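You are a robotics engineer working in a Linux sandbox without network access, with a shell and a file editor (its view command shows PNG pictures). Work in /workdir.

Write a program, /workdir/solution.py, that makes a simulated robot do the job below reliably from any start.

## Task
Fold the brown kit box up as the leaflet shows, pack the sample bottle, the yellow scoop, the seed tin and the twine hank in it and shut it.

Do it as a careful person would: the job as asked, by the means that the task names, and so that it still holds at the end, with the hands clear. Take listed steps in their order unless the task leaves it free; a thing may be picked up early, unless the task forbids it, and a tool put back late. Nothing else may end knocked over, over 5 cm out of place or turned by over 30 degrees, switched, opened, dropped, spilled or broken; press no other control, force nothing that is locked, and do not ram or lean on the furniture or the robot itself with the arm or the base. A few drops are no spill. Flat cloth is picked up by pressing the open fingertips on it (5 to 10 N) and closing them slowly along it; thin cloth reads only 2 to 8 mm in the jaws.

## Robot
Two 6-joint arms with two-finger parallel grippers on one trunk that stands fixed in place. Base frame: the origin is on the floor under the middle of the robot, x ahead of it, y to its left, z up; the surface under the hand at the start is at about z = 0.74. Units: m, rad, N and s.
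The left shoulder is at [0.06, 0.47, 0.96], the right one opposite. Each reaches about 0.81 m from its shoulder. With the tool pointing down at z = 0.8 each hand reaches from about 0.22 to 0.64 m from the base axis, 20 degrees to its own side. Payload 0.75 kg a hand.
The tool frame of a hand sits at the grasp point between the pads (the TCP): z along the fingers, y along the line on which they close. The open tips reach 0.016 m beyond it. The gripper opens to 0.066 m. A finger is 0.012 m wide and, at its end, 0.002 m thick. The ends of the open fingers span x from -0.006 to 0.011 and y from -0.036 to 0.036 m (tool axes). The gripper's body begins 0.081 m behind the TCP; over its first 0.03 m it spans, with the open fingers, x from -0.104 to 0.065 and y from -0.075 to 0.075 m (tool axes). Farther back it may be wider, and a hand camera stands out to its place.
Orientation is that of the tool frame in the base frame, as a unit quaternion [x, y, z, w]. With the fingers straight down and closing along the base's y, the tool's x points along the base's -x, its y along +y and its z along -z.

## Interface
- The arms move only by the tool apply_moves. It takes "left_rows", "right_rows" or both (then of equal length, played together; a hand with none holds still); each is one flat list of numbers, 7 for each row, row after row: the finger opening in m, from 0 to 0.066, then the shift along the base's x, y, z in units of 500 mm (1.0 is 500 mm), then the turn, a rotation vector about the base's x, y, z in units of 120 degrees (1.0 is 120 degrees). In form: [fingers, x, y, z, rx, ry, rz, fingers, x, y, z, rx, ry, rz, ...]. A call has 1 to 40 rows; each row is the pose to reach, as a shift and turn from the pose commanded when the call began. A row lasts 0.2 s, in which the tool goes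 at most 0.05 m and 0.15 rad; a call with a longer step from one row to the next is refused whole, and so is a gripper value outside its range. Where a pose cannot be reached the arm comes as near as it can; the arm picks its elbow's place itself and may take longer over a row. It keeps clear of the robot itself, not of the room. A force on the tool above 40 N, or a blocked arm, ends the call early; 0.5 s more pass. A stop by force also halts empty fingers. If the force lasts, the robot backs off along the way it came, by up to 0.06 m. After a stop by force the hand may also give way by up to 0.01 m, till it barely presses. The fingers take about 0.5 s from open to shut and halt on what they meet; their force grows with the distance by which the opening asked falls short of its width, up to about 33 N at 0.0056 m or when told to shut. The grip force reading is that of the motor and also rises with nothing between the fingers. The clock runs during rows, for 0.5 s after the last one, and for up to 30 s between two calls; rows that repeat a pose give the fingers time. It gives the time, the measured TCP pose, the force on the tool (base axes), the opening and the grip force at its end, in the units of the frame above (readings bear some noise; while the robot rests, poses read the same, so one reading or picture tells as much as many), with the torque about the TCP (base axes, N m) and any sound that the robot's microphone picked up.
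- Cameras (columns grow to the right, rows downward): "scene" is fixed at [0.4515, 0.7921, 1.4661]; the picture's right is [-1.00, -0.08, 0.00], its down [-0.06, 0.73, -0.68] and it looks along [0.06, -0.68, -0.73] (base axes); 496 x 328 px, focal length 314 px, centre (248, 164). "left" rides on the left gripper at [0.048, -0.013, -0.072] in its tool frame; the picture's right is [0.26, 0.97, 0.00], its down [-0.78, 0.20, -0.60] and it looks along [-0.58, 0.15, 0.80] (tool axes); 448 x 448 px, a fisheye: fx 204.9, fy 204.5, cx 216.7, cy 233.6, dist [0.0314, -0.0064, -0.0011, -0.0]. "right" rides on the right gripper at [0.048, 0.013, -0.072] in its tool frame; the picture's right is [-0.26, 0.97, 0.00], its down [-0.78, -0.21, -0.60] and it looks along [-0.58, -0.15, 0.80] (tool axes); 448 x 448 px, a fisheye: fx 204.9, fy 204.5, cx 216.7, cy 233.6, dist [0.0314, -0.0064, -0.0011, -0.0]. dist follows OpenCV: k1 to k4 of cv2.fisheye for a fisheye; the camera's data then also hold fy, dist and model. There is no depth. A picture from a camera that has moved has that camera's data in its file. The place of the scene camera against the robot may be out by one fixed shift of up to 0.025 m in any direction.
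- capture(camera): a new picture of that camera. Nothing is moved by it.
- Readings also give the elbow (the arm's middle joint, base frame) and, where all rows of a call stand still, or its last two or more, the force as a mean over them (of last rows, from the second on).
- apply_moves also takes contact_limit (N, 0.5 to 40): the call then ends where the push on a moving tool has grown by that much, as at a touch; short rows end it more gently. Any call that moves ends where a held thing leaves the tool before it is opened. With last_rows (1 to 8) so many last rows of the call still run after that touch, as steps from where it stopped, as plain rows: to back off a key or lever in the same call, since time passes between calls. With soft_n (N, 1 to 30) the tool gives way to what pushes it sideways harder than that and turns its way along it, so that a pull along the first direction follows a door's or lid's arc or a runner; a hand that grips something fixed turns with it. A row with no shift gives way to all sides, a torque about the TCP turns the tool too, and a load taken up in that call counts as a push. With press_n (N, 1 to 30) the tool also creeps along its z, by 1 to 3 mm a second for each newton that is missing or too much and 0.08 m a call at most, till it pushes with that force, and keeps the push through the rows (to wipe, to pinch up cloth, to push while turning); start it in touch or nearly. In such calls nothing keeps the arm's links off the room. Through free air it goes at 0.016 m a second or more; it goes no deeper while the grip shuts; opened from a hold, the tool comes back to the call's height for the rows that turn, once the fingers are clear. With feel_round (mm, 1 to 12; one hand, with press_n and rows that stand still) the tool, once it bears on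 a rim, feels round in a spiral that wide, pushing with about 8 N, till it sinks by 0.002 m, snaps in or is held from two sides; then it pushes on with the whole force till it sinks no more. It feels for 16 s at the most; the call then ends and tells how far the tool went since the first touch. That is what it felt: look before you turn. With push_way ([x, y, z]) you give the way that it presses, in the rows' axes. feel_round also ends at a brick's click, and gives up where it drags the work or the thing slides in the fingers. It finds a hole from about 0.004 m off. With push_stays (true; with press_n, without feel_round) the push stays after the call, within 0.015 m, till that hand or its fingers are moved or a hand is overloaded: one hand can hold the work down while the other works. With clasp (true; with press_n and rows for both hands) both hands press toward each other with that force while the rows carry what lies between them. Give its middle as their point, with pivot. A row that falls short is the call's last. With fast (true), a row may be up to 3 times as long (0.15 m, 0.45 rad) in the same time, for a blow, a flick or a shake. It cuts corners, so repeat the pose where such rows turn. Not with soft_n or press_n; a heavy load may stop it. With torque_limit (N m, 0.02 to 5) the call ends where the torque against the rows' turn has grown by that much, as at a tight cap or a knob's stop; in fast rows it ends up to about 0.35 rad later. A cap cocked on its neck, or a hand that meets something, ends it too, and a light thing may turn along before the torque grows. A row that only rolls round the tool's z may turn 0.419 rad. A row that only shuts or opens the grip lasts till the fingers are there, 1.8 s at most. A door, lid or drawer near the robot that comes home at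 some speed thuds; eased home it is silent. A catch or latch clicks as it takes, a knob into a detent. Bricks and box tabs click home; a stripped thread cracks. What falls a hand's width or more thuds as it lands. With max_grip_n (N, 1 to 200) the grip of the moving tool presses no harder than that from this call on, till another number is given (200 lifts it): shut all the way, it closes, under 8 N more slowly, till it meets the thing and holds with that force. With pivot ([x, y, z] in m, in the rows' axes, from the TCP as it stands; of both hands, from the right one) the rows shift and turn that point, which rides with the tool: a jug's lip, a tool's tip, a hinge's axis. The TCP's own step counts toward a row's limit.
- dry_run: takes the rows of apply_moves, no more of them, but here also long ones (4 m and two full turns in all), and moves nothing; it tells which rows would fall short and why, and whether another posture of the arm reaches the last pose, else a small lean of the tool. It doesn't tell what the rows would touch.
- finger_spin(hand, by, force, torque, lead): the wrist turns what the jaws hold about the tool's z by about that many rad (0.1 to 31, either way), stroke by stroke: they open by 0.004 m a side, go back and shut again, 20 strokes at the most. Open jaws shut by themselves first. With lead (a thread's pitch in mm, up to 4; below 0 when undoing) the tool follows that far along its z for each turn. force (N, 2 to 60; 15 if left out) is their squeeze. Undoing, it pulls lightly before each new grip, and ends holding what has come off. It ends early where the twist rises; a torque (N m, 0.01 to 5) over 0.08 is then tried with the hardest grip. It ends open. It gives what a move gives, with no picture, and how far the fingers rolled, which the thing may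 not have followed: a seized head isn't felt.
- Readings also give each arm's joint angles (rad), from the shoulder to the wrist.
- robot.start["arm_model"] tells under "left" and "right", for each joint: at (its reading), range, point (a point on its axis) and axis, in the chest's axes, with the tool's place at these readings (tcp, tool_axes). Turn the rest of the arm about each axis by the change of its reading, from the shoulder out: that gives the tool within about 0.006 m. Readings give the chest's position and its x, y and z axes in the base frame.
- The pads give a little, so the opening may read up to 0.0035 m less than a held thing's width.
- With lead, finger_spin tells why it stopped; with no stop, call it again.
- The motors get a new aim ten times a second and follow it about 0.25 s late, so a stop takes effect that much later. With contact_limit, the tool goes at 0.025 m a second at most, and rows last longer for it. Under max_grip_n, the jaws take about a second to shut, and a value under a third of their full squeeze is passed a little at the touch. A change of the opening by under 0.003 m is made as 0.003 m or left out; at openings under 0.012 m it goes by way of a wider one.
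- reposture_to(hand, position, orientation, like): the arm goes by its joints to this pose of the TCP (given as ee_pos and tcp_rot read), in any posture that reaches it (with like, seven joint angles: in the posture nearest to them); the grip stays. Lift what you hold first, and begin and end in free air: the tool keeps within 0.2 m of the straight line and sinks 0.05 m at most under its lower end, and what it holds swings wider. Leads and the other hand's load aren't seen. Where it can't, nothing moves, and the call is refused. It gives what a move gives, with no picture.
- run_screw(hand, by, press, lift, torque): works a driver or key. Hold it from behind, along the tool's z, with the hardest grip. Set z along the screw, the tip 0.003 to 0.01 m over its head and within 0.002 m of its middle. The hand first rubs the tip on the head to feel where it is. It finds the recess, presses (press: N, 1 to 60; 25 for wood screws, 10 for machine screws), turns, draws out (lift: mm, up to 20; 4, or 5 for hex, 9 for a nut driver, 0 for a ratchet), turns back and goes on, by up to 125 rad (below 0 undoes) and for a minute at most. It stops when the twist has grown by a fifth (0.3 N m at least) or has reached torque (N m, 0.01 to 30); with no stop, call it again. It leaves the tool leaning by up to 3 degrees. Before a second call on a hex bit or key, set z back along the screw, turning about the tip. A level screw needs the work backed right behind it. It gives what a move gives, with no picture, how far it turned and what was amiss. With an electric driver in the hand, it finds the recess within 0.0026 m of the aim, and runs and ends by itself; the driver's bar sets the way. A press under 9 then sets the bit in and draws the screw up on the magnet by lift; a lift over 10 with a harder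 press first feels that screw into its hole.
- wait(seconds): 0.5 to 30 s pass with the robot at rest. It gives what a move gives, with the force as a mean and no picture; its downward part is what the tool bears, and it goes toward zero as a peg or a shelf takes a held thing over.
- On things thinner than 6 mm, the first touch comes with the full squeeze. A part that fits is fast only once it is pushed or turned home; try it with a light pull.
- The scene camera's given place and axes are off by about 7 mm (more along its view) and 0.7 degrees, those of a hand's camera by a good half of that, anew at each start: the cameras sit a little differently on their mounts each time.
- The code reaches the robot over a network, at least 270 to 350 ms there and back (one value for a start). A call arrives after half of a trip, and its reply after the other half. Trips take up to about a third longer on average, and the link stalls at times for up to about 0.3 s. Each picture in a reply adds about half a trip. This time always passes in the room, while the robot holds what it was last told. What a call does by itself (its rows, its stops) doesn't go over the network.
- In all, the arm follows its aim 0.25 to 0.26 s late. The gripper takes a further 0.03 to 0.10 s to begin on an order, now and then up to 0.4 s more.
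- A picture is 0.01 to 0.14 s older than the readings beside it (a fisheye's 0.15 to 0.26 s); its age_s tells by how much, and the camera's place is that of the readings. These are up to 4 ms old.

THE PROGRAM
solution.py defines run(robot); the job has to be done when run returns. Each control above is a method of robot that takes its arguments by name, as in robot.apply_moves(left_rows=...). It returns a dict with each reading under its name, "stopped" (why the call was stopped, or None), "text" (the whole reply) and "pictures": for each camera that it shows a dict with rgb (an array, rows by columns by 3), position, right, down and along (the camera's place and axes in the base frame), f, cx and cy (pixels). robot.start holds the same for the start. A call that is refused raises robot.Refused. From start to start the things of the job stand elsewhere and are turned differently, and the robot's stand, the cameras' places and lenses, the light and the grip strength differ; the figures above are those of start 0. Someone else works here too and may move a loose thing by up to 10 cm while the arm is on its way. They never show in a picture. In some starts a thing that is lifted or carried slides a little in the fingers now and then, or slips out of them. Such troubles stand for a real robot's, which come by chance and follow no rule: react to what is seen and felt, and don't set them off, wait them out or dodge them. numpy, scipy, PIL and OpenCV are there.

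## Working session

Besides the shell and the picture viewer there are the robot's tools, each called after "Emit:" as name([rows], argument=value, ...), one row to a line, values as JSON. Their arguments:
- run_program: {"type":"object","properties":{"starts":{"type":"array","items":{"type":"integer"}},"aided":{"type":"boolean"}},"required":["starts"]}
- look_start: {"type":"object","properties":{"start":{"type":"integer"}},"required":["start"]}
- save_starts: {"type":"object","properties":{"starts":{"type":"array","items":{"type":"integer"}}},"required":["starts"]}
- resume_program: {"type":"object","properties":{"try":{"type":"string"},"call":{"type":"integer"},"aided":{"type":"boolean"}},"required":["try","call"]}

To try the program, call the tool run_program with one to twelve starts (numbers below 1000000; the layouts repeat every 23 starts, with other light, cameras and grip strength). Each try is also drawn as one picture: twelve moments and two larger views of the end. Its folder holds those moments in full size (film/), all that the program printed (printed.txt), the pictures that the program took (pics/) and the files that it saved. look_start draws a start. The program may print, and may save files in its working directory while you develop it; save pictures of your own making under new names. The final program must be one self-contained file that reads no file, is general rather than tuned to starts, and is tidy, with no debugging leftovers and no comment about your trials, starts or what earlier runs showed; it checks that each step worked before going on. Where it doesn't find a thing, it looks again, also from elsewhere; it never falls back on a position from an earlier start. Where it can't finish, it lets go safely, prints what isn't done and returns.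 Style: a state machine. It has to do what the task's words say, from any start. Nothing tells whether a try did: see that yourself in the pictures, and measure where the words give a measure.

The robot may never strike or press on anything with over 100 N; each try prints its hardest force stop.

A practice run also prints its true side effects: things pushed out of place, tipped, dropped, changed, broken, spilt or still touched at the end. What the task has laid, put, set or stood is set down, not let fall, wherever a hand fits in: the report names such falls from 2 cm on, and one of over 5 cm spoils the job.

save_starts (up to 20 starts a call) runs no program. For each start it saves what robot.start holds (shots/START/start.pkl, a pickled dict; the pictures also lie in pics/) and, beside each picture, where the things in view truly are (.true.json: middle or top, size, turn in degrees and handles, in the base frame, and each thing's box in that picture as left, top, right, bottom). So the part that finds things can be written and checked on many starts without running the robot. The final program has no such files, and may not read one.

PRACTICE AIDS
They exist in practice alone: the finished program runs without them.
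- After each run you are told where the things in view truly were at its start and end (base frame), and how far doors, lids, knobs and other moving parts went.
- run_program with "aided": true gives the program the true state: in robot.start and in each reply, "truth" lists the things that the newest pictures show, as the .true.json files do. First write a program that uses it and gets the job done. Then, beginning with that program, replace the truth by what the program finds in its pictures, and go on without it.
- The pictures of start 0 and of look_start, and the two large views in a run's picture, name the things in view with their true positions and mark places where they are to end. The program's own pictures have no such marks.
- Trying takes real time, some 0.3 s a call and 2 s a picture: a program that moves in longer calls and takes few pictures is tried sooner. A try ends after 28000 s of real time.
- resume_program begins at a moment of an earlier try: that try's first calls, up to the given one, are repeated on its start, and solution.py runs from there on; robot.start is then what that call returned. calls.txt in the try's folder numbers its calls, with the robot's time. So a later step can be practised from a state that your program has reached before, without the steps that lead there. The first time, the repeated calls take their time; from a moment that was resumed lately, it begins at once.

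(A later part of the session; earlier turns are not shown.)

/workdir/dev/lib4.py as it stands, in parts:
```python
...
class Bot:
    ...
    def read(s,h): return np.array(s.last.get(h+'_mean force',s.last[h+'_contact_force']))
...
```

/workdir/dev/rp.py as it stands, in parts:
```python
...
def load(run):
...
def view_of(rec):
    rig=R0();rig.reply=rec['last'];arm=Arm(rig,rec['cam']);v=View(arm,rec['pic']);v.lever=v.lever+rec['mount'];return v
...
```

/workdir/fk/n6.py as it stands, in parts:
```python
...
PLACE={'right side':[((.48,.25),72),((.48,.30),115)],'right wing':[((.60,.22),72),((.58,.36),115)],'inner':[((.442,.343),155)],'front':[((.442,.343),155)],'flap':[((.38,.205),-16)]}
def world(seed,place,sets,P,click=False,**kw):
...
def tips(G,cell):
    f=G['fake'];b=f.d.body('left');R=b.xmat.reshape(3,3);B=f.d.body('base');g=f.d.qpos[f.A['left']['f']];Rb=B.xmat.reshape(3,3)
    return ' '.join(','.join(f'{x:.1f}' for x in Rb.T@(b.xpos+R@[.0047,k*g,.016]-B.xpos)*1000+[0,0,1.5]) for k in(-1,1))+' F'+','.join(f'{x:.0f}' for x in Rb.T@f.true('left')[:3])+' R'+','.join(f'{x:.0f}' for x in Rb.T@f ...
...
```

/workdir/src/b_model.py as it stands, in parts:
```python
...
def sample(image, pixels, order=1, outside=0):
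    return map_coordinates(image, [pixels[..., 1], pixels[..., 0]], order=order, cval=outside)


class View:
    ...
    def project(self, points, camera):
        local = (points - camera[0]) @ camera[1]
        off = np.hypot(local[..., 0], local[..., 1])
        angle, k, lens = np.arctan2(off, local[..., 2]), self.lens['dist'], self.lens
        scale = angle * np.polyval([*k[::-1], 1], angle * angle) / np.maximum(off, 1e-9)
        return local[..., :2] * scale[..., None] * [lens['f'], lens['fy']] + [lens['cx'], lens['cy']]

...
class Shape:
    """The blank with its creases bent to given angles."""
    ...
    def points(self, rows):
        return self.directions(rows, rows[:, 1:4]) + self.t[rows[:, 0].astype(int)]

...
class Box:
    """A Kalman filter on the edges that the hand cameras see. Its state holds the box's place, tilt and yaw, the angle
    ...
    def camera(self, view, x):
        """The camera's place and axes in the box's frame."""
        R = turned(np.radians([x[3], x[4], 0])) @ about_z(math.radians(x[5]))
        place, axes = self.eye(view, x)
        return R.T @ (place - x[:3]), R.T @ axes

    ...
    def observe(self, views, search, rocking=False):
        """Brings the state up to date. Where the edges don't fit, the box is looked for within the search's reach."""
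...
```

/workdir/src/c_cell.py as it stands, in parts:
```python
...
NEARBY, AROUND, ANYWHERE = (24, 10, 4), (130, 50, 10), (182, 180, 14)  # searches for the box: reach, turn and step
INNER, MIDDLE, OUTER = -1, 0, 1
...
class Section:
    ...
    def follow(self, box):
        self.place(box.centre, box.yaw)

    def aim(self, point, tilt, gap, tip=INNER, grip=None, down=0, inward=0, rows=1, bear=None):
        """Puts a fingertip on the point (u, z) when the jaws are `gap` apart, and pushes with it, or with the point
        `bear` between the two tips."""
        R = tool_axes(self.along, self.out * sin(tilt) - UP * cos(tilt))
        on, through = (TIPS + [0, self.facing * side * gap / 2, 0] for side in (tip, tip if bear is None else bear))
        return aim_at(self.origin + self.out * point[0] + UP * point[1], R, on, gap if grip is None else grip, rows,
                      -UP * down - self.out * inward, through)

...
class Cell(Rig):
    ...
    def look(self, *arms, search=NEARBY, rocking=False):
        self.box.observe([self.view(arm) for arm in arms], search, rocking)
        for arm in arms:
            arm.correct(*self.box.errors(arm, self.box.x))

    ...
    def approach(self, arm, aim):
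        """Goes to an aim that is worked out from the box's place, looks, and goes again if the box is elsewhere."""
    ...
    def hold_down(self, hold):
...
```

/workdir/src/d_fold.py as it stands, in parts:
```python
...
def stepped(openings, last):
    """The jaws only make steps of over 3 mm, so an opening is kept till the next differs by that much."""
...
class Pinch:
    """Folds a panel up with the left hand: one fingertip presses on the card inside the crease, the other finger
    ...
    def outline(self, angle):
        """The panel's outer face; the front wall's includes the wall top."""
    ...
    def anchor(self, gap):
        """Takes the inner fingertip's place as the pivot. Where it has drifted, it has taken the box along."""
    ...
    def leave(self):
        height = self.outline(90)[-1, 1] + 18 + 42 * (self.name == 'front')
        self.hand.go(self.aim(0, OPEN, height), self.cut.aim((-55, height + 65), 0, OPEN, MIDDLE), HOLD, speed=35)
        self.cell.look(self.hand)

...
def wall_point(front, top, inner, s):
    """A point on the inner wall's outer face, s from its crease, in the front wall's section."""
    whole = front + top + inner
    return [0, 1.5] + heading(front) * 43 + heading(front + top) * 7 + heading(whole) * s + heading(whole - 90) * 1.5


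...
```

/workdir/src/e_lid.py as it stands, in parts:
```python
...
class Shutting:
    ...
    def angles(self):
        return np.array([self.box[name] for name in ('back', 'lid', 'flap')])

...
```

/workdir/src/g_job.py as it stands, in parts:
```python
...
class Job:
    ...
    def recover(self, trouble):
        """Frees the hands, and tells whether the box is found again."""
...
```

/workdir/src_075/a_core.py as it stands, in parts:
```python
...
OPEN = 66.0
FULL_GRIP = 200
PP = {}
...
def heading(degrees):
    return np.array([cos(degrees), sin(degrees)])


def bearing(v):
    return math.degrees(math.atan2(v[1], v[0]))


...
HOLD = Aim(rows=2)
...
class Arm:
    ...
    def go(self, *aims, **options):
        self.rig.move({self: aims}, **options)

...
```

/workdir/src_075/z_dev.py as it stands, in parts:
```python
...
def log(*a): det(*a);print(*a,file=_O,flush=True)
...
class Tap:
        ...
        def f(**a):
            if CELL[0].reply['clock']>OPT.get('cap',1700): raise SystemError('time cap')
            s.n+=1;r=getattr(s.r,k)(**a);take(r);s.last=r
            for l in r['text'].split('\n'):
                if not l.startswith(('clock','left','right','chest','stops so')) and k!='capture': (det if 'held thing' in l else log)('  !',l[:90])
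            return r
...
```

```bash
cd /workdir/dev && cat > t_split2.py <<'EOF'
from rp import *
from multiprocessing import Pool
DB=pickle.load(open('/tmp/split.pkl','rb'))
def one(a):
    run,i,k,r=a
    v=view_of(r);b=Box();b.x,b.P=r['x0'].copy(),r['P0'].copy();b.seen_from[v.arm]=v.q
    b.doubts={'inner':[{'top':t*p,'inner':t*(1-p)} for t in np.arange(42,92,3.5) for p in (0.15,0.5,0.85)]}
    try: b.observe([v],NEARBY)
    except Lost: return f'{run} {i} LOST'
    return f"{run} {i} {r['tag']} F{r['ang']['front']:.0f} {r['ang']['top']:.0f}/{r['ang']['inner']:.0f} log {r['x'][8]:.0f}/{r['x'][9]:.0f} new F{b['front']:.0f} {b['top']:.0f}/{b['inner']:.0f}  dT {b['top']-r['ang']['top']:.0f} sd {b.P[8,8]**.5:.1f}"
S=[a for a in DB if a[3]['ang']['top']+a[3]['ang']['inner']>45 and a[3]['ang']['front']<8 and a[3]['tag'] in('scoop','leave')]
with Pool(2) as p: print('\n'.join(p.map(one,S)))
EOF
python t_split2.py
```

```text
074_start46 38 scoop F4 25/38 log 8/15 new F1 36/27  dT 11 sd 4.3
074_start46 39 leave F0 42/20 log 37/24 new F1 12/49  dT -29 sd 4.9
074_start47 41 scoop F2 55/14 log 4/11 new F2 38/30  dT -17 sd 4.0
074_start47 42 scoop F-0 49/10 log 5/11 new F2 20/36  dT -29 sd 4.7
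074_start47 43 leave F-0 54/4 log 34/23 new F1 50/5  dT -4 sd 4.7
074_start48 35 scoop F-0 32/35 log 5/12 new F-0 49/12  dT 18 sd 4.7
074_start48 36 leave F-0 44/17 log 42/18 new F0 14/47  dT -30 sd 5.1
074_start49 42 scoop F2 54/13 log 8/11 new F2 21/44  dT -33 sd 4.7
074_start49 43 scoop F1 48/9 log 9/12 new F2 34/22  dT -14 sd 4.5
074_start49 44 leave F0 53/3 log 51/3 new F2 15/43  dT -38 sd 5.0
074_start50 52 scoop F4 35/32 log 8/11 new F1 21/46  dT -13 sd 4.7
074_start50 53 scoop F0 31/27 log 10/11 new F1 19/36  dT -12 sd 4.5
074_start50 54 leave F-0 45/15 log 36/22 new F1 13/46  dT -31 sd 5.0
074_start51 35 scoop F3 32/37 log 4/13 new F1 34/31  dT 2 sd 4.3
074_start51 36 scoop F1 28/32 log 6/13 new F0 44/11  dT 16 sd 4.6
074_start51 37 leave F0 43/19 log 37/23 new F1 17/45  dT -26 sd 4.9
074_start52 43 scoop F2 30/42 log 8/9 new F1 34/33  dT 5 sd 4.2
074_start52 44 scoop F0 27/38 log 9/8 new F1 31/28  dT 4 sd 4.4
074_start52 45 leave F0 38/23 log 39/21 new F1 32/29  dT -7 sd 4.7
074_start53 38 scoop F3 18/54 log 13/10 new F0 53/14  dT 36 sd 5.0
074_start53 39 scoop F-0 15/49 log 13/10 new F0 28/27  dT 13 sd 4.5
074_start53 40 leave F0 7/56 log 32/29 new F0 10/51  dT 3 sd 4.8
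075_start54 42 scoop F3 24/45 log 1/17 new F2 18/49  dT -7 sd 4.1
075_start54 43 scoop F0 22/40 log 1/17 new F2 17/42  dT -5 sd 4.1
075_start54 44 leave F-0 14/45 log 24/31 new F1 9/46  dT -5 sd 4.6
075_start55 48 scoop F6 51/14 log 15/13 new F1 57/10  dT 6 sd 4.3
075_start55 49 scoop F1 48/11 log 19/39 new F2 49/9  dT 0 sd 4.5
075_start55 50 leave F0 55/4 log 34/25 new F2 15/45  dT -40 sd 4.9
075_start56 44 scoop F-0 33/32 log 18/44 new F-0 47/13  dT 14 sd 4.7
075_start56 45 leave F-0 46/15 log 50/9 new F0 30/31  dT -15 sd 4.7
075_start58 39 scoop F4 21/45 log 4/15 new F0 35/31  dT 13 sd 4.5
075_start58 43 scoop F2 23/46 log 10/19 new F1 32/35  dT 9 sd 4.3
075_start58 47 scoop F-0 24/46 log 11/21 new F0 30/37  dT 6 sd 4.2
075_start58 48 leave F0 15/47 log 27/32 new F0 27/32  dT 12 sd 4.8
075_start59 38 scoop F2 31/30 log 8/54 new F1 46/15  dT 15 sd 4.3
075_start59 39 leave F-0 45/14 log 49/8 new F1 28/31  dT -17 sd 4.8
075_start60 37 scoop F2 26/37 log 2/16 new F1 47/9  dT 21 sd 4.8
075_start60 38 leave F0 42/20 log 36/22 new F1 13/47  dT -29 sd 4.7
075_start61 38 scoop F1 30/38 log 10/13 new F1 32/33  dT 2 sd 4.1
075_start61 39 leave F0 45/19 log 39/24 new F1 15/48  dT -29 sd 4.9
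```

```bash
cd /workdir/dev && cat > t_split3.py <<'EOF'
from rp import *
DB={(a[0],a[1]):a[3] for a in pickle.load(open('/tmp/split.pkl','rb'))}
ims=[]
for k in [('074_start47',42),('074_start53',39),('074_start47',43),('074_start53',40)]:
    r=DB[k];ims.append(cv2.resize(r['pic']['rgb'][...,::-1],None,fx=1.7,fy=1.7,interpolation=cv2.INTER_CUBIC))
cv2.imwrite('/workdir/v/a.png',np.vstack([np.hstack(ims[:2]),np.hstack(ims[2:])]))
EOF
python t_split3.py
```

```text
(no output)
```

View /workdir/v/a.png

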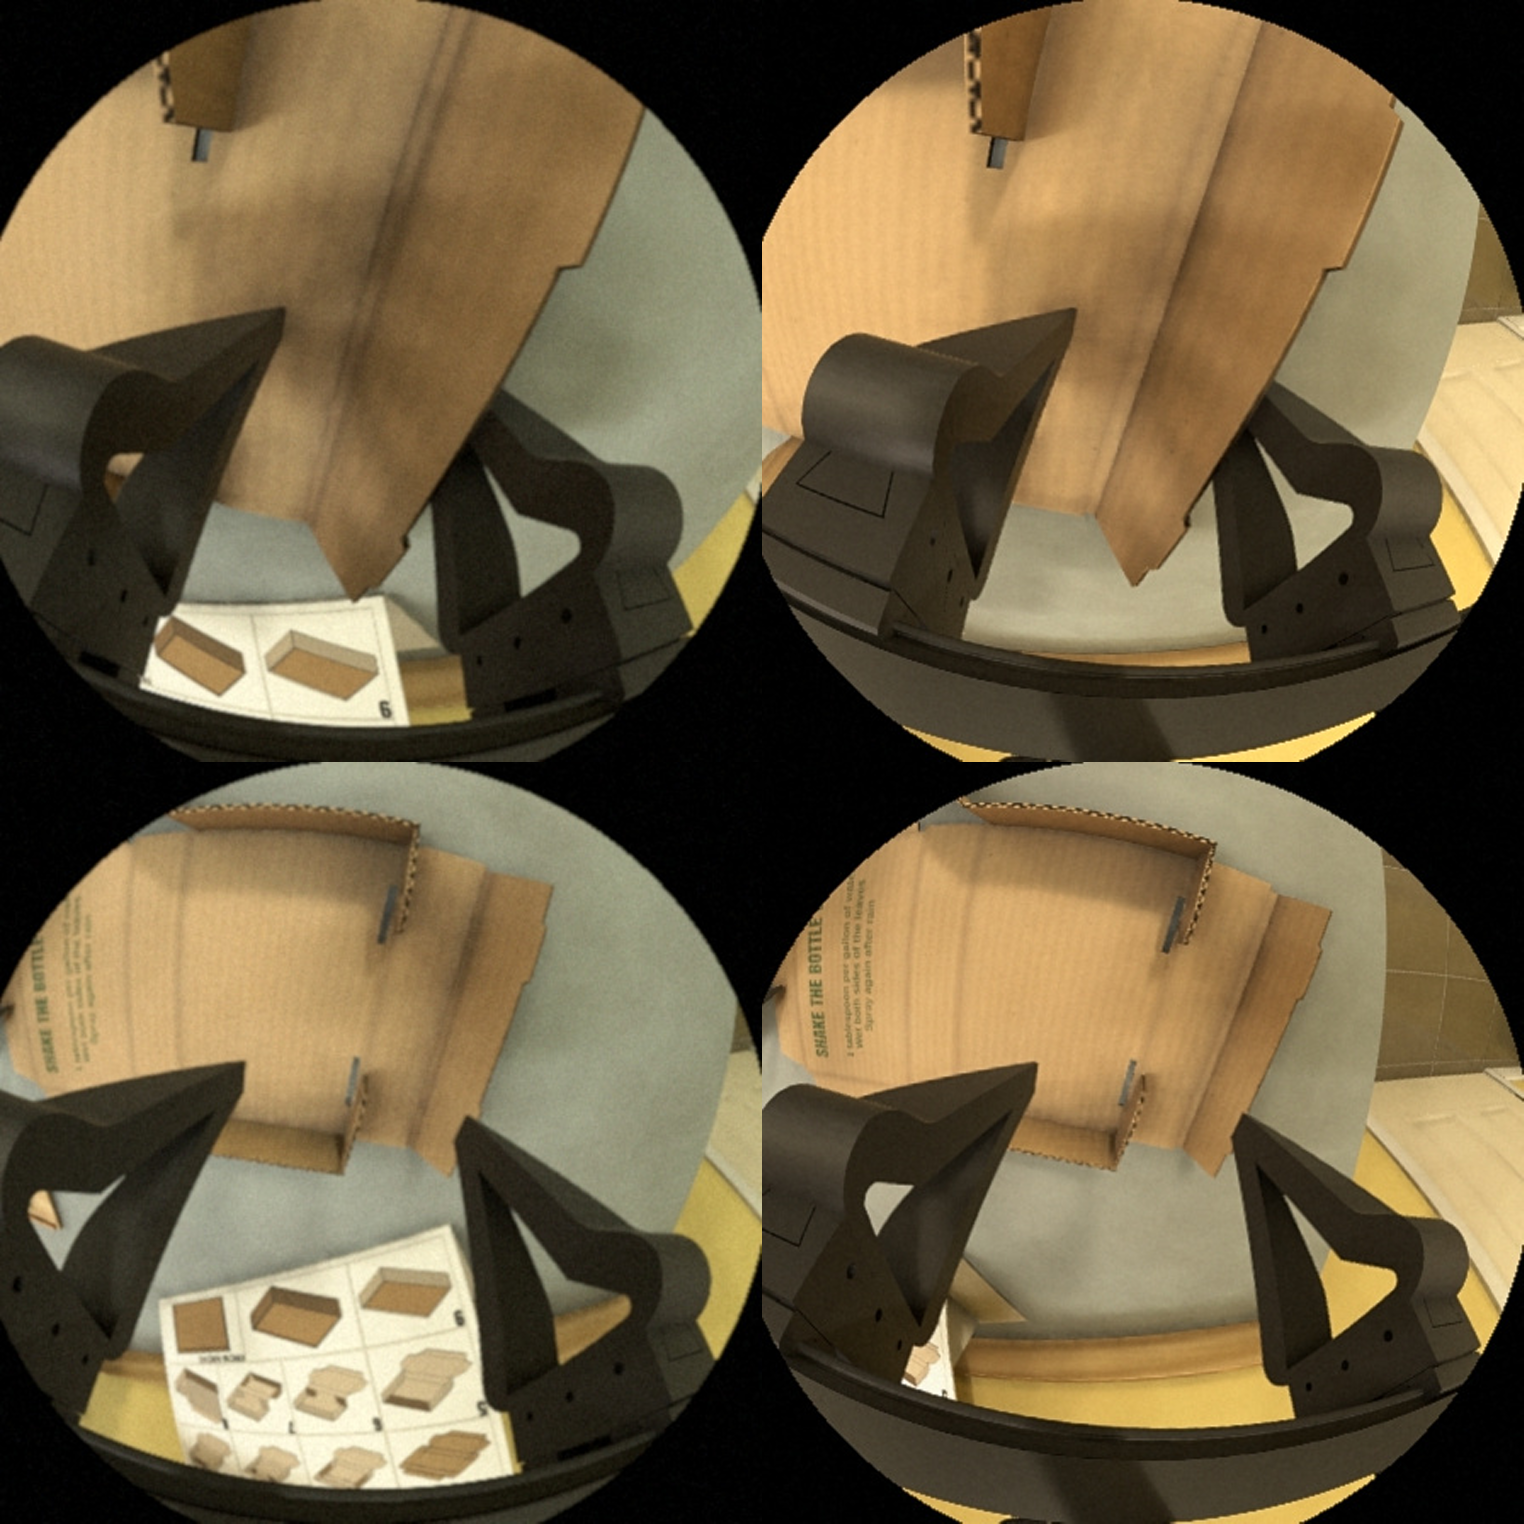

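```bash
cd /workdir/dev && cat > t_split4.py <<'EOF'
from rp import *
from multiprocessing import Pool
DB=pickle.load(open('/tmp/split.pkl','rb'))
def one(a):
    run,i,k,r=a
    v=view_of(r);b=Box();b.x,b.P=r['x0'].copy(),r['P0'].copy();b.seen_from[v.arm]=v.q
    b.doubts={'inner':[{'top':t*p,'inner':t*(1-p)} for t in np.arange(42,92,3.5) for p in (0.5,)]}
    b.observe([v],NEARBY)
    x=b.x.copy();sh=Shape(x[b.CREASES]);cam=b.camera(v,x)
    s=np.arange(-12,20,0.25);X=np.arange(-45,46,1.)
    rows=np.array([(1+(t>0)+(t>7),xx,-109.5-t,1.5) for t in s for xx in X])
    px=v.project(sh.points(rows),cam);im=np.stack([sample(v.rgb[...,c].astype(float),px) for c in (2,1,0)],-1).reshape(len(s),len(X),3)
    hid=sample(v.hidden,px,0,1).reshape(len(s),len(X)).any(0)
    prof=np.log(im.sum(2)+1)[:,~hid].mean(1)
    return (r['ang']['top'],r['ang']['inner'],run[-2:],r['tag'],b['top']),im,prof,x
S=[a for a in DB if a[3]['ang']['top']+a[3]['ang']['inner']>45 and a[3]['ang']['front']<8 and a[3]['tag'] in('scoop','leave')]
with Pool(2) as p: R=p.map(one,S)
pickle.dump((S,R),open('/tmp/split2.pkl','wb'))
R.sort(key=lambda r:(r[0][3],r[0][0]));T=[]
for k,im,prof,_ in R:
    a=cv2.resize(np.uint8(im.transpose(1,0,2)),(256,90));g=np.full((110,256,3),255,np.uint8);p=prof-prof[:30].mean()
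    for t in (0,7): cv2.line(g,((t+12)*8,0),((t+12)*8,110),(200,200,200))
    cv2.polylines(g,[np.int32(np.c_[np.arange(len(p))*2,30-p*150])],False,(0,0,0));cv2.putText(g,f'{k[2]} {k[3]} {k[0]:.0f}/{k[1]:.0f} e{k[4]:.0f}',(2,105),0,0.45,(0,0,200));T.append(np.vstack([a,g]))
T+=[T[0]*0]*(-len(T)%6)
cv2.imwrite('/workdir/v/a.png',np.vstack([np.hstack(T[i:i+6]) for i in range(0,len(T),6)]))
EOF
python t_split4.py
```

```text
(no output)
```

View /workdir/v/a.png

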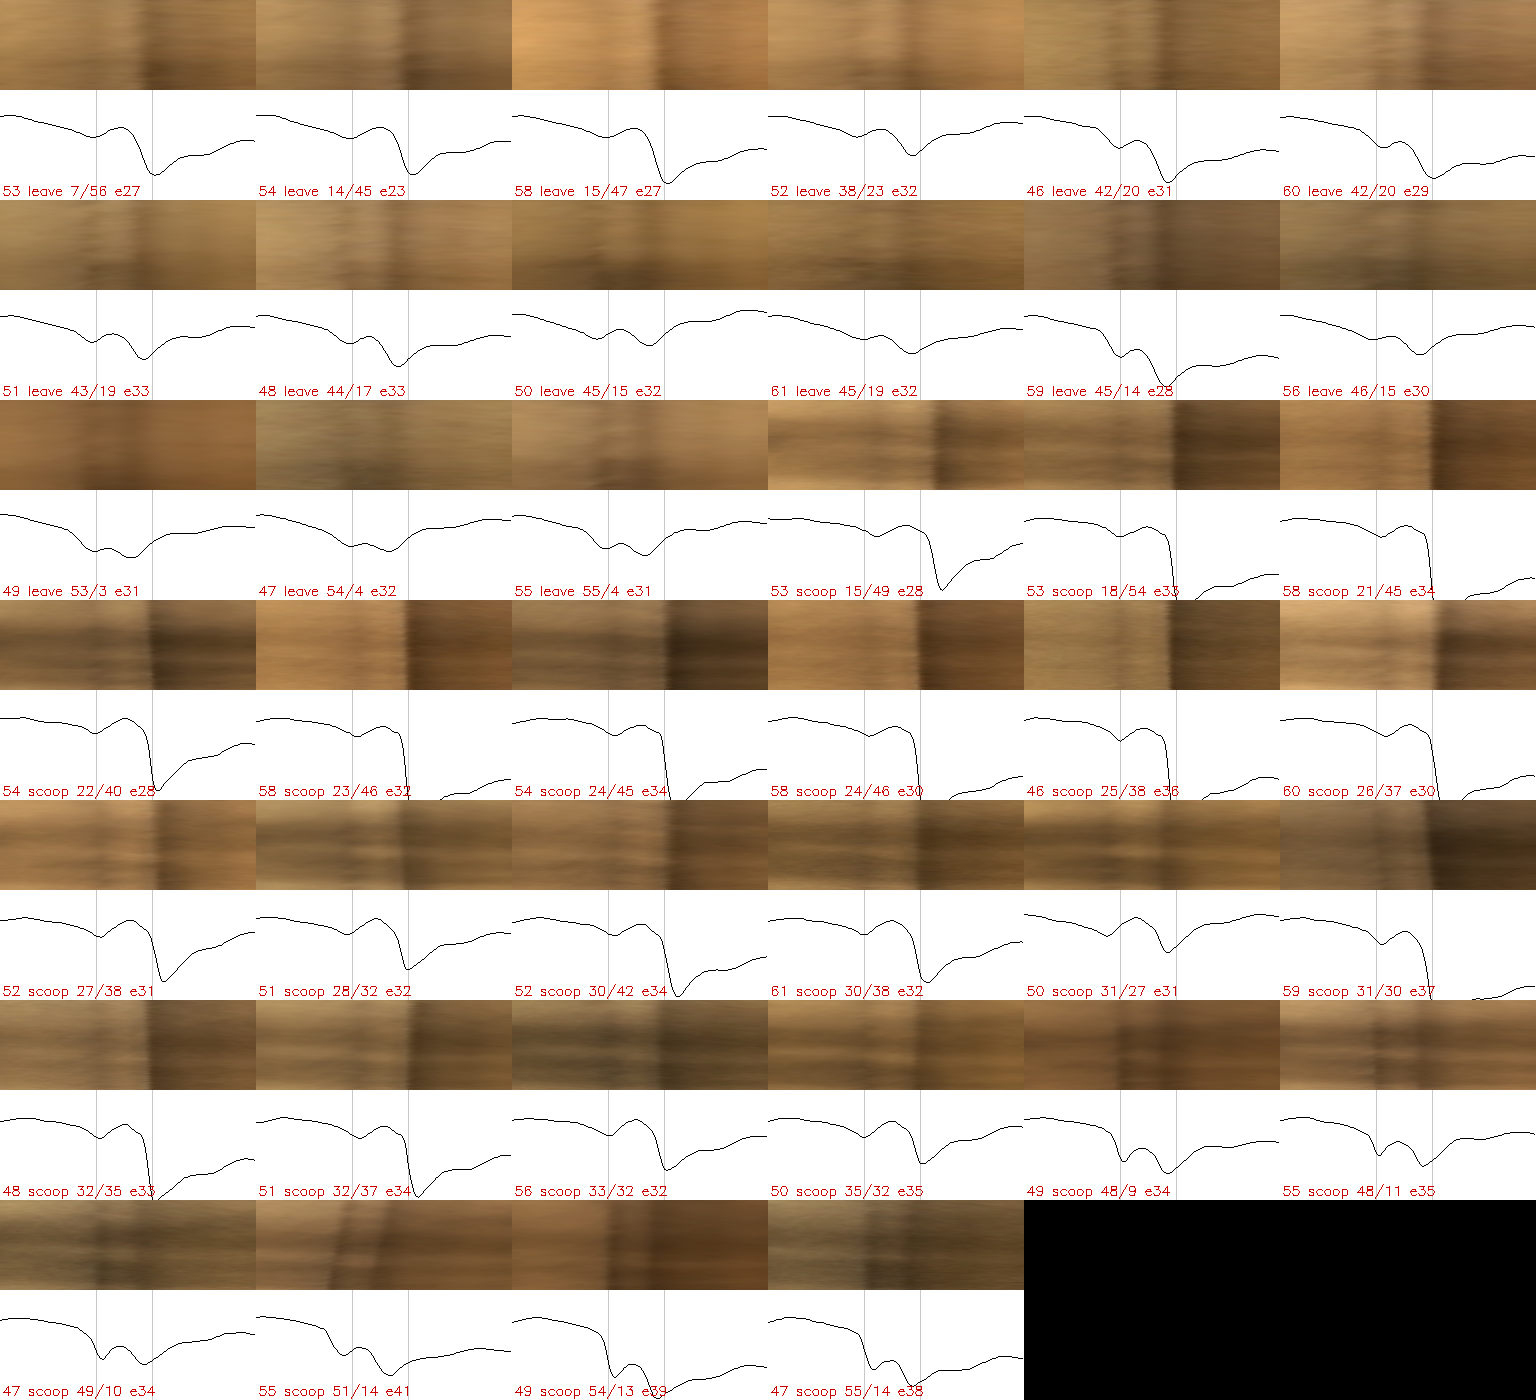

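```bash
cd /workdir && cat fk/new.py | cut -c1-260 | head -50; grep -n "class Arm" -A140 src/a_core.py | sed -n 60,141p
```

```text
# runs the final-form program on the replica; the tracker is replaced by the truth
import os,sys,glob,re
sys.path.insert(0,'/workdir/fk')
from base import load
OLD=load()
import numpy as np
class Refused(Exception): pass
class F2(OLD['Fake']):
    Refused=Refused
    def reply(s,stop=None):
        r=super().reply(stop)
        if s.clicked and not getattr(s,'told',0): s.told=1;r['text']+='\nheard: click, click'
        r['truth']=[dict(t,name=t['name'] if t['name']=='brown kit box' else t['name']) for t in r['truth']]
        return r
def make(tag='',extra=(),board=(450-250j,0),**kw):
    G={'__name__':'new'}
    os.makedirs(f'/workdir/fk/w{tag}',exist_ok=True);os.chdir(f'/workdir/fk/w{tag}')
    for f in sorted(glob.glob('/workdir/src/[a-g]_*.py'))+['/workdir/src/z_dev.py',*extra]: exec(compile(open(f).read(),f,'exec'),G)
    Cell,TRUE,TR=G['Cell'],G['TRUE'],G['TR']
    def look(s,*arms,search=None,rocking=False):
        s.robot.capture(camera=arms[0].name);b=TRUE['brown kit box'];box=s.box
        box.x[:2]=np.array(b['centre'][:2])*1000;box.x[5]+=G['wrap'](b['yaw']-box.x[5]);box.doubts={}
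        now=G['truth']()
        for k,a in now.items(): box.x[6+G['NUMBER'][k]]=a+G.get('BIAS',{}).get(k,0)+G.get('NOISE',0)*s.robot.r.rng.normal()*(k in('back','lid','flap'))
        S=G['SAID'];ch=[f"{G['short'](k)}={a:.0f}" for k,a in now.items() if abs(a-S.get(k,0))>2.5];S.update(now)
        G['det'](f" # {G['who']()} {box.centre.real:.0f},{box.centre.imag:.0f},{G['wrap'](box.yaw):.0f} t{b['tilt']}",*ch,s.robot.r.contacts())
        return True
    Cell.look=Cell.glance=look
    Cell.view=lambda s,arm:s.mounts.setdefault(arm,0)
    G['find_board']=lambda cell:G['Place'](*board,750)
    G['fake']=F2(**kw)
    G['OPT']['more']=lambda:' '.join(f'{k[0]}{a:.0f}' for k,a in G['fake'].angles().items() if k in G.get('WATCH',()))+' '+re.sub(r'\S+-Rf\S+ ?','',G['fake'].contacts())
    return G
167-
168-    def margin(self, aims):
169-        """How far, in rad, the arm keeps from its limits and from a straight wrist or elbow along these aims."""
170-        q, least = None, 9
171-        for aim in aims:
172-            q = self.joints_for(aim, q)
173-            if q is None:
174-                return -9
175-            least = min(least, (self.HIGH - q).min(), (q - self.LOW).min(), q[4] - 0.22, q[2] - 0.76)
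176-        return least
177-
178-    def easiest(self, choices, path):
179-        """The choice whose path the arm can follow with the least turning."""
180-        def effort(choice):
181-            q = self.joints_for(path(choice)[0])
182-            return abs(q - self.q).max() + 0.7 * abs(q[5])
183-        choices = [choice for choice in choices if self.margin(path(choice)) > 0.05]
184-        if not choices:
185-            raise Trouble(f'out of the {self.name} hand\'s reach')
186-        return min(choices, key=effort)
187-
188-    def reading(self, name):
189-        return np.array(self.rig.reply[f'{self.name}_{name}'], float)
190-
191-    @property
192-    def gap(self):
193-        return float(self.reading('gripper_width')) * 1000
194-
195-    @property
196-    def squeeze(self):
197-        return float(self.reading('grasp_force'))
198-
199-    def read_joints(self):
200-        q = self.reading('joint angles')[[0, 1, 3, 4, 5, 6]]
201-        return self.inverse(self.reading('ee_pos') * 1000, self.forward(q)[1], q)
202-
203-    def placed(self, q):
204-        p, R = self.forward(q)
205-        return p + self.shift, self.twist @ R
206-
207-    def pose(self):
208-        return self.placed(self.read_joints() + self.error)
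209-
210-    def fingertips(self):
211-        p, R = self.pose()
212-        return [p + R @ (TIPS + [0, sign * self.gap / 2, 0]) for sign in (-1, 1)]
213-
214-    @property
215-    def force(self):
216-        return self.reading('contact_force')
217-
218-    def correct(self, error, shift, twist):
219-        """Takes a new estimate of the readings' errors; the hand stays where it is."""
220-        self.q = self.q + error - self.error
221-        self.error, self.shift, self.twist = error, shift, twist
222-        self.aim = Aim(*self.placed(self.q), *self.aim[2:])
223-
224-    def displace(self, shift):
225-        """Moves the standing aim to where a hand that is held fast really is."""
226-        self.aim = self.aim._replace(p=self.aim.p + shift)
227-        self.q = self.solve([self.aim])[0]
228-
229-    def resync(self, grip):
230-        """Works out the standing command after a stop, which leaves the hand barely pressing."""
231-        q = self.read_joints()
232-        self.command = self.forward(q - self.sag(q))
233-        self.q, self.aim = q + self.error, Aim(*self.pose(), grip, 1, np.zeros(6))
234-        self.sliding, self.unsure = np.zeros(6), True
235-
236-    def steps(self, aims, speed, turn):
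237-        """Cuts a path into one aim for each row."""
238-        last, rows = self.aim, []
239-        for aim in aims:
240-            p, R = last.p if aim.p is None else aim.p, last.R if aim.R is None else aim.R
241-            grip = last.grip if aim.grip is None else min(max(aim.grip, 0), OPEN)
242-            load = aim.load if aim.load is not None else last.load * (aim.p is None)
243-            swing = turn_between(last.R, R)
244-            count = math.ceil(max(np.linalg.norm(p - last.p) / speed, np.linalg.norm(swing) / turn, aim.rows) - 1e-6)
245-            for f in np.arange(1, count + 1) / count:
246-                rows.append(Aim(last.p + (p - last.p) * f, turned(swing * f) @ last.R,
247-                                last.grip + (grip - last.grip) * f, 1, last.load + (load - last.load) * f))
248-            last = rows[-1]
```

```bash
cd /workdir/fk && cat > x_wring.py <<'EOF'
def scoop(self, depth):
    hand, cut, gap = self.hand, self.cut, depth + 21
    def beyond(z):
        cut.follow(self.box)
        return cut.aim((self.outline(self.angle)[-1, 0] + 5, z), -25, gap, OUTER)
    self.cell.approach(hand, lambda: beyond(55))
    way = [beyond(55), beyond(6), cut.aim((9, 6), -25, gap, OUTER, inward=4, down=2, rows=7)]
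    for inward in (4, 2.5, 1):
        hand.go(*way, cut.aim((-depth, 3), 0, gap, inward=inward, down=4, rows=4),
                cut.aim((-depth, 3), 0, gap, inward=inward, down=15, rows=2), HOLD)
        self.cell.look(hand)
        cut.follow(self.box)
        self.depth = -cut.tips(hand)[0][0]
        if self.depth < depth + 6:
            break
        way = [cut.aim((-depth, 5), 0, gap, inward=2, rows=2), cut.aim((4 - depth, 6), 0, gap, rows=2)]
    self.rows=[self.Row(90,0,gap)]
    self.anchor(gap)
def wring(self, end):
    hand=self.hand;P=PP.get
    scoop(self,P('D',28))
    def row(angle):
        top=max(20,angle-P('I0',80))
        tip=wall_point(0,top,angle-top,np.interp(angle,[110,170],P('d',(13,16))))+[self.depth-43,-3]
        tilt=min(angle-90,bearing(tip))
        return self.Row(angle,tilt,tip@heading(tilt))
    rows=[row(a) for a in np.arange(90,end+1,P('st',4))]
    grips=stepped([r.gap-P('over',6) for r in rows[::-1]],99)[::-1]
    down,inw=P('down',24),P('inw',12)
    aims=[self.aim(r.tilt,r.gap,grip=g,down=down,inward=inw,bear=np.interp(r.angle,[120,160],[-1,P('bear',-0.3)])) for r,g in zip(rows,grips)]
    hand.go(self.aim(0,hand.aim.grip,down=21,inward=6),self.aim(0,rows[0].gap+2,down=21,inward=7,rows=4),*aims,HOLD,grip_n=P('sq',25))
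    self.anchor(hand.gap);back=rows[:0:-2]
    hand.go(*(self.aim(r.tilt,r.gap+3,down=12,inward=3) for r in back),self.aim(0,min(OPEN,self.depth+40),down=6,rows=5),self.aim(0,OPEN,8,rows=2),grip_n=FULL_GRIP)
    self.leave()
Pinch.wring=wring
EOF
cat > n11.py <<'EOF'
# tight curl from a given state
from n6 import *
RAT=[1.15,1.25,1.35,1.45,1.25,1.35]
def one(a):
    P,seed=a;out=[];r=np.random.default_rng(seed+99);rat=P.get('rat') or RAT[seed%6]
    with contextlib.redirect_stdout(io.StringIO()):
        T,I=P.get('TI',(10,50))
        sets=dict(side=88,fear=86,top=T,inner=I)
        G,job,cell=world(seed,PLACE['inner'][0],sets,P,k=dict(top=rat**.5,inner=rat**-.5,front=r.uniform(.85,1.15)),M=r.uniform(1.15,1.55),extra=['/workdir/fk/x_wring.py']);f=G['fake'];G['WATCH']=['front','top','inner'];box=cell.box
        if P.get('trace'): f.trace=lambda f:cell.robot.n in P['trace'] and G['det']('      ',G['OPT']['more'](),tips(G,cell))
        cell.hold_down(G['BY_FLAP'])
        for end in P.get('ends',(166,)):
            try: G['Pinch'](cell,'inner').wring(end)
            except G['Trouble'] as e: out.append('X');job.recover(e)
            a=f.angles();out.append((f"F{a['front']:.0f}" if a['front']>3 else '')+f"T{a['top']:.0f}I{a['inner']:.0f}")
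    if P.get('show'): print(open('det.txt').read())
    return f'{rat}:'+'>'.join(out)+'!'*f.stops,f.top,f.d.time,a['top']
def study(sets,seeds=range(6)):
    with Pool(2) as pool:
        for P in sets:
            r=pool.map(one,[(P,s) for s in seeds],1)
            print(f'{np.mean([x[3] for x in r]):.0f}',' '.join(x[0] for x in r),f'F{np.mean([x[1] for x in r]):.0f}',P,flush=True)
if __name__=='__main__': exec(sys.argv[1])
EOF
time python n11.py "study([{},dict(TI=(4,17)),dict(D=22),dict(D=33,ends=(174,))])"; nproc
```

```text
10 1.15:X>F6T10I51!! 1.25:X>F6T10I51!! 1.35:X>F6T10I51!! 1.45:X>F5T10I51!! 1.25:X>F6T10I51!! 1.35:T11I79 F53 {}
41 1.15:X>F3T45I35!! 1.25:T52I37 1.35:T48I36 1.45:T40I48 1.25:X>F16T16I28!! 1.35:T46I40 F43 {'TI': (4, 17)}
17 1.15:T21I66 1.25:T22I70 1.35:T14I77 1.45:T12I80 1.25:X>T23I63!! 1.35:X>T12I72!! F41 {'D': 22}
10 1.15:X>F4T10I51!! 1.25:X>F4T10I51!! 1.35:X>F7T10I51!! 1.45:X>F3T10I51!! 1.25:X>F5T10I51!! 1.35:X>F5T10I51!! F51 {'D': 33, 'ends': (174,)}
2
real	0m27.419s
user	0m50.543s
sys	0m0.220s
```

```bash
cd /workdir/fk && python n11.py "study([dict(TI=(4,17),show=1,trace=[12,13,14])],[0])" | cut -c1-200 | tail -75
```

```text
45 1.15:X>F3T45I35!! F54 {'TI': (4, 17), 'show': 1, 'trace': [12, 13, 14]}
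 # world 442,343,155 t0 T=4 I=17 rs=88 rfe=86 ls=88 lfe=86 
   c2 rise l 4,144,193 31,84,193 e0 F2/-1 g66.0/66/0 f-0 t4 i17 
   c4 hold_down r -204,596,194 -176,536,194 e0 F3/-1 g66.0/66/0 f-0 t4 i17 
   c6 hold_down r -16,247,45 14,247,45 e2 F5/4 g30.0/30/0 f-0 t4 i17 
 # hold_down 442,343,155 t0 
   c8 hold_down r -16,247,6 14,247,6 e1 F32/26 g30.0/30/0 f-0 t4 i17 
hold_down  c1 t0+11 
   c9 scoop l 2,-113,75 2,-158,54 e2 F16/3 g49.0/49/0 f-0 t4 i17 
 # scoop 442,343,155 t0 flap-Rf1:10 flap-Rf-1:11
   c11 scoop l -1,-75,4.3 -1,-126,3.7 e5 F18/15 g50.7/49/6 f13 t16 i37 front-Lf-1:25 inner-Lf1:5 
 # scoop 442,343,155 t0 F=13 T=16 I=37 front-Lf-1:25 inner-Lf1:5 flap-Rf1:11 flap-Rf-1:11
       f13 t16 i37 front-Lf-1:12 inner-Lf1:5  -0.3,-76.9,5.4 -0.2,-127.6,4.1 F2,2,9 R-11,-5,7
       f15 t15 i35 front-Lf-1:6 inner-Lf1:4  -0.5,-78.1,6.2 -0.2,-128.4,5.1 F1,2,2 R-14,-6,-4
       f15 t14 i34 front-Lf-1:6 inner-Lf1:4  -0.6,-78.9,6.5 -0.3,-129.2,5.3 F0,1,2 R-5,0,-5
       f11 t11 i30 inner-Lf1:6  -0.7,-87.8,7.3 -0.4,-137.6,6.3 F-3,-6,1 R-1,-3,-5
       f11 t11 i29 front-Lf-1:2 inner-Lf1:4  -0.6,-89.3,7.3 -0.2,-139.0,6.4 F-1,-4,1 R-14,-8,-4
       f11 t11 i30 front-Lf-1:5 inner-Lf1:4  -0.7,-89.3,7.3 -0.3,-138.9,6.8 F-0,-5,4 R-4,-7,7
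       f10 t12 i30 front-Lf-1:7 inner-Lf1:4  -0.7,-89.3,7.0 -0.3,-138.8,6.6 F0,-6,6 R-3,-8,10
       f9 t12 i31 front-Lf-1:9 inner-Lf1:4  -0.7,-89.4,6.6 -0.3,-138.6,6.3 F0,-7,7 R-3,-9,12
       f9 t12 i31 front-Lf-1:8 inner-Lf1:4  -0.7,-89.4,6.6 -0.3,-138.6,6.3 F-1,-7,7 R-4,-9,12
       f9 t13 i32 front-Lf-1:10 inner-Lf1:4  -0.7,-89.4,6.5 -0.2,-138.6,6.1 F-2,-7,8 R-5,-9,13
       f8 t13 i32 front-Lf-1:10 inner-Lf1:4  -0.7,-89.4,6.3 -0.1,-138.5,5.9 F-2,-7,9 R-5,-10,14
       f8 t13 i32 front-Lf-1:11 inner-Lf1:4  -0.7,-89.4,6.2 -0.1,-138.5,5.9 F-2,-7,9 R-5,-9,14
   c13 scoop l -1,-88,5 -1,-137,6 e7 F18/14 g49.1/49/0 f8 t13 i32 front-Lf-1:11 inner-Lf1:4 
 # scoop 442,343,155 t0 F=8 T=13 I=32 front-Lf-1:11 inner-Lf1:4 flap-Rf1:11 flap-Rf-1:10
  ! stopped in row 25: the force on the tool passed its limit
  ! stopped in row 2: the force on the tool passed its limit
   c16 press_again r -16,246,6 14,246,6 e0 F8/-7 g30.0/30/0 f1 t78 i65 inner-Lf1:6
   c16 wring l -1,-94,8 -1,-98,14 e0 F5/-2 g7.8/8/3 f1 t78 i65 inner-Lf1:6
RECOVER in row 2: the force on the tool passed its limit
   c17 rise l -2,-87,63 -0,-104,87 e1 F16/-9 g29.8/30/0 f4 t46 i36 
   c18 rise r -27,247,68 25,247,68 e1 F9/-7 g52.0/52/0 f3 t46 i35 
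   c20 overlook l -2,-87,168 -1,-104,192 e1 F9/-9 g29.8/30/0 f3 t45 i35 
   c22 overlook l 44,74,169 45,8,170 e5 F16/-0 g66.0/66/0 f3 t45 i35 
 # survey 435,328,155 t0 F=3 T=45 
survey  c19 t36+4 F=3 T=45 
```

```bash
cd /workdir/fk && python n11.py "study([dict(TI=(4,17),D=23,show=1,trace=[12,13,14,15])],[3])" | cut -c1-200 | sed -n '10,62p'; python n11.py "study([dict(TI=(4,17),D=D,down=d,inw=i,ends=(158,)) for D in (20,24) for d,i in((24,12),(20,9),(16,9),(20,5))])"
```

```text
 # scoop 442,343,155 t0 flap-Rf1:10 flap-Rf-1:11
   c11 scoop l 2,-88,3.2 1,-133,3.0 e2 F16/14 g44.8/44/3 f3 t15 i43 front-Lf-1:17 inner-Lf1:5 
 # scoop 442,343,155 t0 F=3 T=15 I=43 front-Lf-1:17 inner-Lf1:5 flap-Rf1:10 flap-Rf-1:10
       f2 t15 i44 front-Lf-1:18 inner-Lf1:5  0.4,-90.0,3.9 0.5,-134.7,4.1 F0,-5,14 R-2,-7,18
       f0 t15 i50 front-Lf-1:14 inner-Lf1:9  0.4,-90.1,3.1 0.5,-132.7,3.4 F-1,-8,18 R-12,-13,15
       f0 t14 i56 front-Lf-1:14 inner-Lf1:8  0.4,-90.2,3.1 0.5,-129.3,3.4 F-1,-8,18 R-13,-13,12
       f0 t14 i61 front-Lf-1:14 inner-Lf1:7  0.4,-90.2,3.1 0.5,-125.9,3.3 F-1,-8,18 R-13,-13,12
       f0 t14 i66 front-Lf-1:15 inner-Lf1:7  0.4,-90.2,3.1 0.5,-122.5,3.3 F-1,-8,18 R-13,-13,12
       f0 t16 i71 front-Lf-1:29 inner-Lf1:51  0.3,-90.9,3.1 0.4,-117.1,3.2 F-6,-45,18 R-14,-17,14
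       f1 t18 i71 front-Lf-1:39 inner-Lf1:45  0.3,-90.9,3.3 0.4,-117.0,4.3 F-0,-35,23 R-13,-20,16
       f2 t19 i72 front-Lf-1:28 inner-Lf1:10  0.3,-90.9,3.8 0.4,-116.9,6.5 F1,5,23 R-12,-18,16
       f1 t25 i70 front-Lf-1:21 inner-Lf1:7  0.3,-91.0,3.8 0.4,-116.4,8.2 F-1,-2,17 R-13,-19,15
       f1 t30 i69 front-Lf-1:24 inner-Lf1:8  0.3,-91.0,4.0 0.4,-115.9,9.9 F1,3,20 R-13,-20,14
       f2 t34 i69 front-Lf-1:31 inner-Lf1:31  0.3,-90.9,4.2 0.4,-115.1,11.6 F-2,-24,21 R-4,-20,21
       f1 t39 i67 front-Lf-1:30 inner-Lf1:27  0.3,-90.9,4.3 0.5,-114.1,13.0 F-3,-21,21 R-5,-21,24
       f0 t52 i67 front-Lf-1:21 inner-Lf1:26  0.3,-91.6,3.9 0.5,-111.8,13.0 F-5,-21,19 R-7,-22,22
       f0 t57 i67 front-Lf-1:19 inner-Lf1:24  0.3,-91.6,4.0 0.5,-110.4,14.1 F-5,-22,20 R-8,-23,23
       f0 t60 i67 front-Lf-1:18 inner-Lf1:22  0.3,-91.5,4.1 0.5,-109.0,15.0 F-6,-22,20 R-9,-23,23
       f0 t62 i68 front-Lf-1:18 inner-Lf1:21  0.3,-91.4,4.2 0.5,-107.5,15.8 F-7,-23,21 R3,-23,25
       f0 t70 i74 front-Lf-1:12 inner-Lf1:21  0.4,-91.4,4.3 0.5,-104.7,15.0 F-7,-22,21 R3,-22,25
       f-0 t71 i74 front-Lf-1:13 inner-Lf1:20  0.4,-91.4,4.3 0.5,-103.8,15.3 F-7,-22,22 R2,-23,26
       f-0 t72 i74 front-Lf-1:13 inner-Lf1:20  0.5,-91.3,4.4 0.5,-103.2,15.5 F-7,-22,23 R3,-23,27
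       f-0 t78 i81 front-Lf-1:8 inner-Lf1:20  0.7,-91.2,4.4 0.7,-100.4,13.7 F-7,-21,22 R2,-23,27
       f-0 t78 i82 front-Lf-1:10 inner-Lf1:18  0.8,-91.0,4.5 0.8,-99.5,13.6 F-7,-21,23 R3,-22,28
       f-0 t78 i84 front-Lf-1:11 inner-Lf1:18  0.9,-90.8,4.5 0.9,-98.8,13.6 F-6,-21,24 R3,-22,29
       f-0 t80 i84 front-Lf-1:9 inner-Lf1:27 inner-Lf-1:4  1.0,-90.8,4.5 1.0,-98.0,13.3 F-7,-22,25 R3,-22,30
       f-0 t81 i84 front-Lf-1:9 inner-Lf1:25 inner-Lf-1:3  1.0,-90.8,4.5 1.0,-97.4,13.2 F-6,-21,25 R3,-22,31
       f-0 t82 i84 front-Lf-1:5 inner-Lf1:24 inner-Lf-1:3 sideL-Lcambody:8 1.0,-90.2,4.8 1.2,-96.5,13.4 F-2,-21,29 R7,-22,34
  ! stopped in row 25: the force on the tool passed its limit
       f-0 t64 i81 inner-Lf1:13  1.0,-96.3,10.2 1.2,-101.3,17.4 F3,-4,13 R6,-3,6
       f-0 t64 i81 inner-Lf1:13  1.0,-96.4,10.3 1.2,-101.4,17.5 F3,-4,13 R6,-4,6
  ! stopped in row 2: the force on the tool passed its limit
   c14 press_again r -16,246,6 14,246,6 e0 F7/-6 g30.0/30/0 f-0 t64 i80 inner-Lf1:13
   c14 wring l -7,-103,19 -6,-107,26 e0 F9/6 g8.7/9/6 f-0 t64 i80 inner-Lf1:13
RECOVER in row 2: the force on the tool passed its limit
       f0 t63 i77 inner-Lf1:5 0.8,-94.1,7.0 1.1,-102.8,19.3 F1,-3,4 R3,-3,-2
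       f0 t62 i74 front-Lf-1:4 inner-Lf1:4 0.6,-93.1,5.0 1.1,-104.6,21.1 F2,-4,6 R4,-4,-1
       f-0 t61 i70 front-Lf-1:13 inner-Lf1:3 0.6,-93.2,4.6 1.1,-107.0,24.3 F4,-4,14 R6,-3,7
       f-0 t58 i66 front-Lf-1:16 inner-Lf1:2 0.6,-93.2,4.6 1.1,-109.7,28.3 F5,-4,17 R8,-4,10
       f1 t53 i60 inner-Lf1:1 0.1,-96.8,7.0 0.8,-114.7,32.3 F0,-1,0 R-13,-1,-9
       f1 t43 i46  -0.5,-102.0,18.4 0.2,-120.0,43.3 F0,0,0 R-10,-0,-9
       f1 t43 i46  -1.1,-101.2,31.5 -0.4,-119.2,56.3 F0,0,0 R-10,-0,-9
       f1 t43 i46  -1.5,-101.3,45.0 -0.8,-119.3,69.9 F0,0,0 R-11,-0,-8
       f0 t43 i46  -1.9,-101.3,51.0 -1.1,-119.3,75.9 F0,0,0 R-10,-0,-7
       f0 t43 i46  -1.7,-101.3,51.2 -1.0,-119.3,76.0 F0,0,0 R-11,-0,-8
   c15 rise l -7,-92,59 -6,-109,85 e6 F14/-8 g30.7/31/0 f0 t43 i46 
   c16 rise r -27,248,68 25,247,68 e1 F8/-6 g52.0/52/0 f0 t42 i45 
   c18 overlook l -7,-92,164 -6,-108,190 e6 F8/-8 g30.7/31/0 f-0 t42 i45 
   c20 overlook l 44,74,169 45,8,170 e5 F13/-1 g66.0/66/0 f-0 t41 i44 
 # survey 435,328,155 t0 F=-0 T=41 
survey  c17 t33+4 F=-0 T=41 

43 1.15:X>T41I33!! 1.25:X>T42I36!! 1.35:T36I48 1.45:X>T41I41!! 1.25:F4T56I32 1.35:X>T40I37!! F49 {'TI': (4, 17), 'D': 20, 'down': 24, 'inw': 12, 'ends': (158,)}
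36 1.15:X>T38I32!! 1.25:X>T37I36!! 1.35:T25I48 1.45:X>T31I49!! 1.25:F4T50I32 1.35:X>T35I38!! F48 {'TI': (4, 17), 'D': 20, 'down': 20, 'inw': 9, 'ends': (158,)}
33 1.15:X>T37I33!! 1.25:X>T35I36!! 1.35:T23I44 1.45:X>T26I54!! 1.25:T45I32 1.35:X>T30I42!! F48 {'TI': (4, 17), 'D': 20, 'down': 16, 'inw': 9, 'ends': (158,)}
27 1.15:X>T37I35!! 1.25:X>T34I36!! 1.35:T18I55 1.45:X>T9I73!! 1.25:T36I32 1.35:X>T28I45!! F46 {'TI': (4, 17), 'D': 20, 'down': 20, 'inw': 5, 'ends': (158,)}
37 1.15:X>T33I41!! 1.25:X>T46I36!! 1.35:T39I44 1.45:T40I45 1.25:X>F13T22I29!! 1.35:X>T42I39!! F50 {'TI': (4, 17), 'D': 24, 'down': 24, 'inw': 12, 'ends': (158,)}
31 1.15:X>T26I44!! 1.25:X>T40I36!! 1.35:T29I37 1.45:T30I57 1.25:X>F15T24I29!! 1.35:T34I43 F45 {'TI': (4, 17), 'D': 24, 'down': 20, 'inw': 9, 'ends': (158,)}
27 1.15:X>T22I48!! 1.25:X>T37I36!! 1.35:T26I36 1.45:T24I65 1.25:X>F17T25I29!! 1.35:T27I47 F44 {'TI': (4, 17), 'D': 24, 'down': 16, 'inw': 9, 'ends': (158,)}
23 1.15:X>T21I50!! 1.25:X>T36I37!! 1.35:T23I42 1.45:T8I76 1.25:X>F14T26I29!! 1.35:T22I54 F44 {'TI': (4, 17), 'D': 24, 'down': 20, 'inw': 5, 'ends': (158,)}
```

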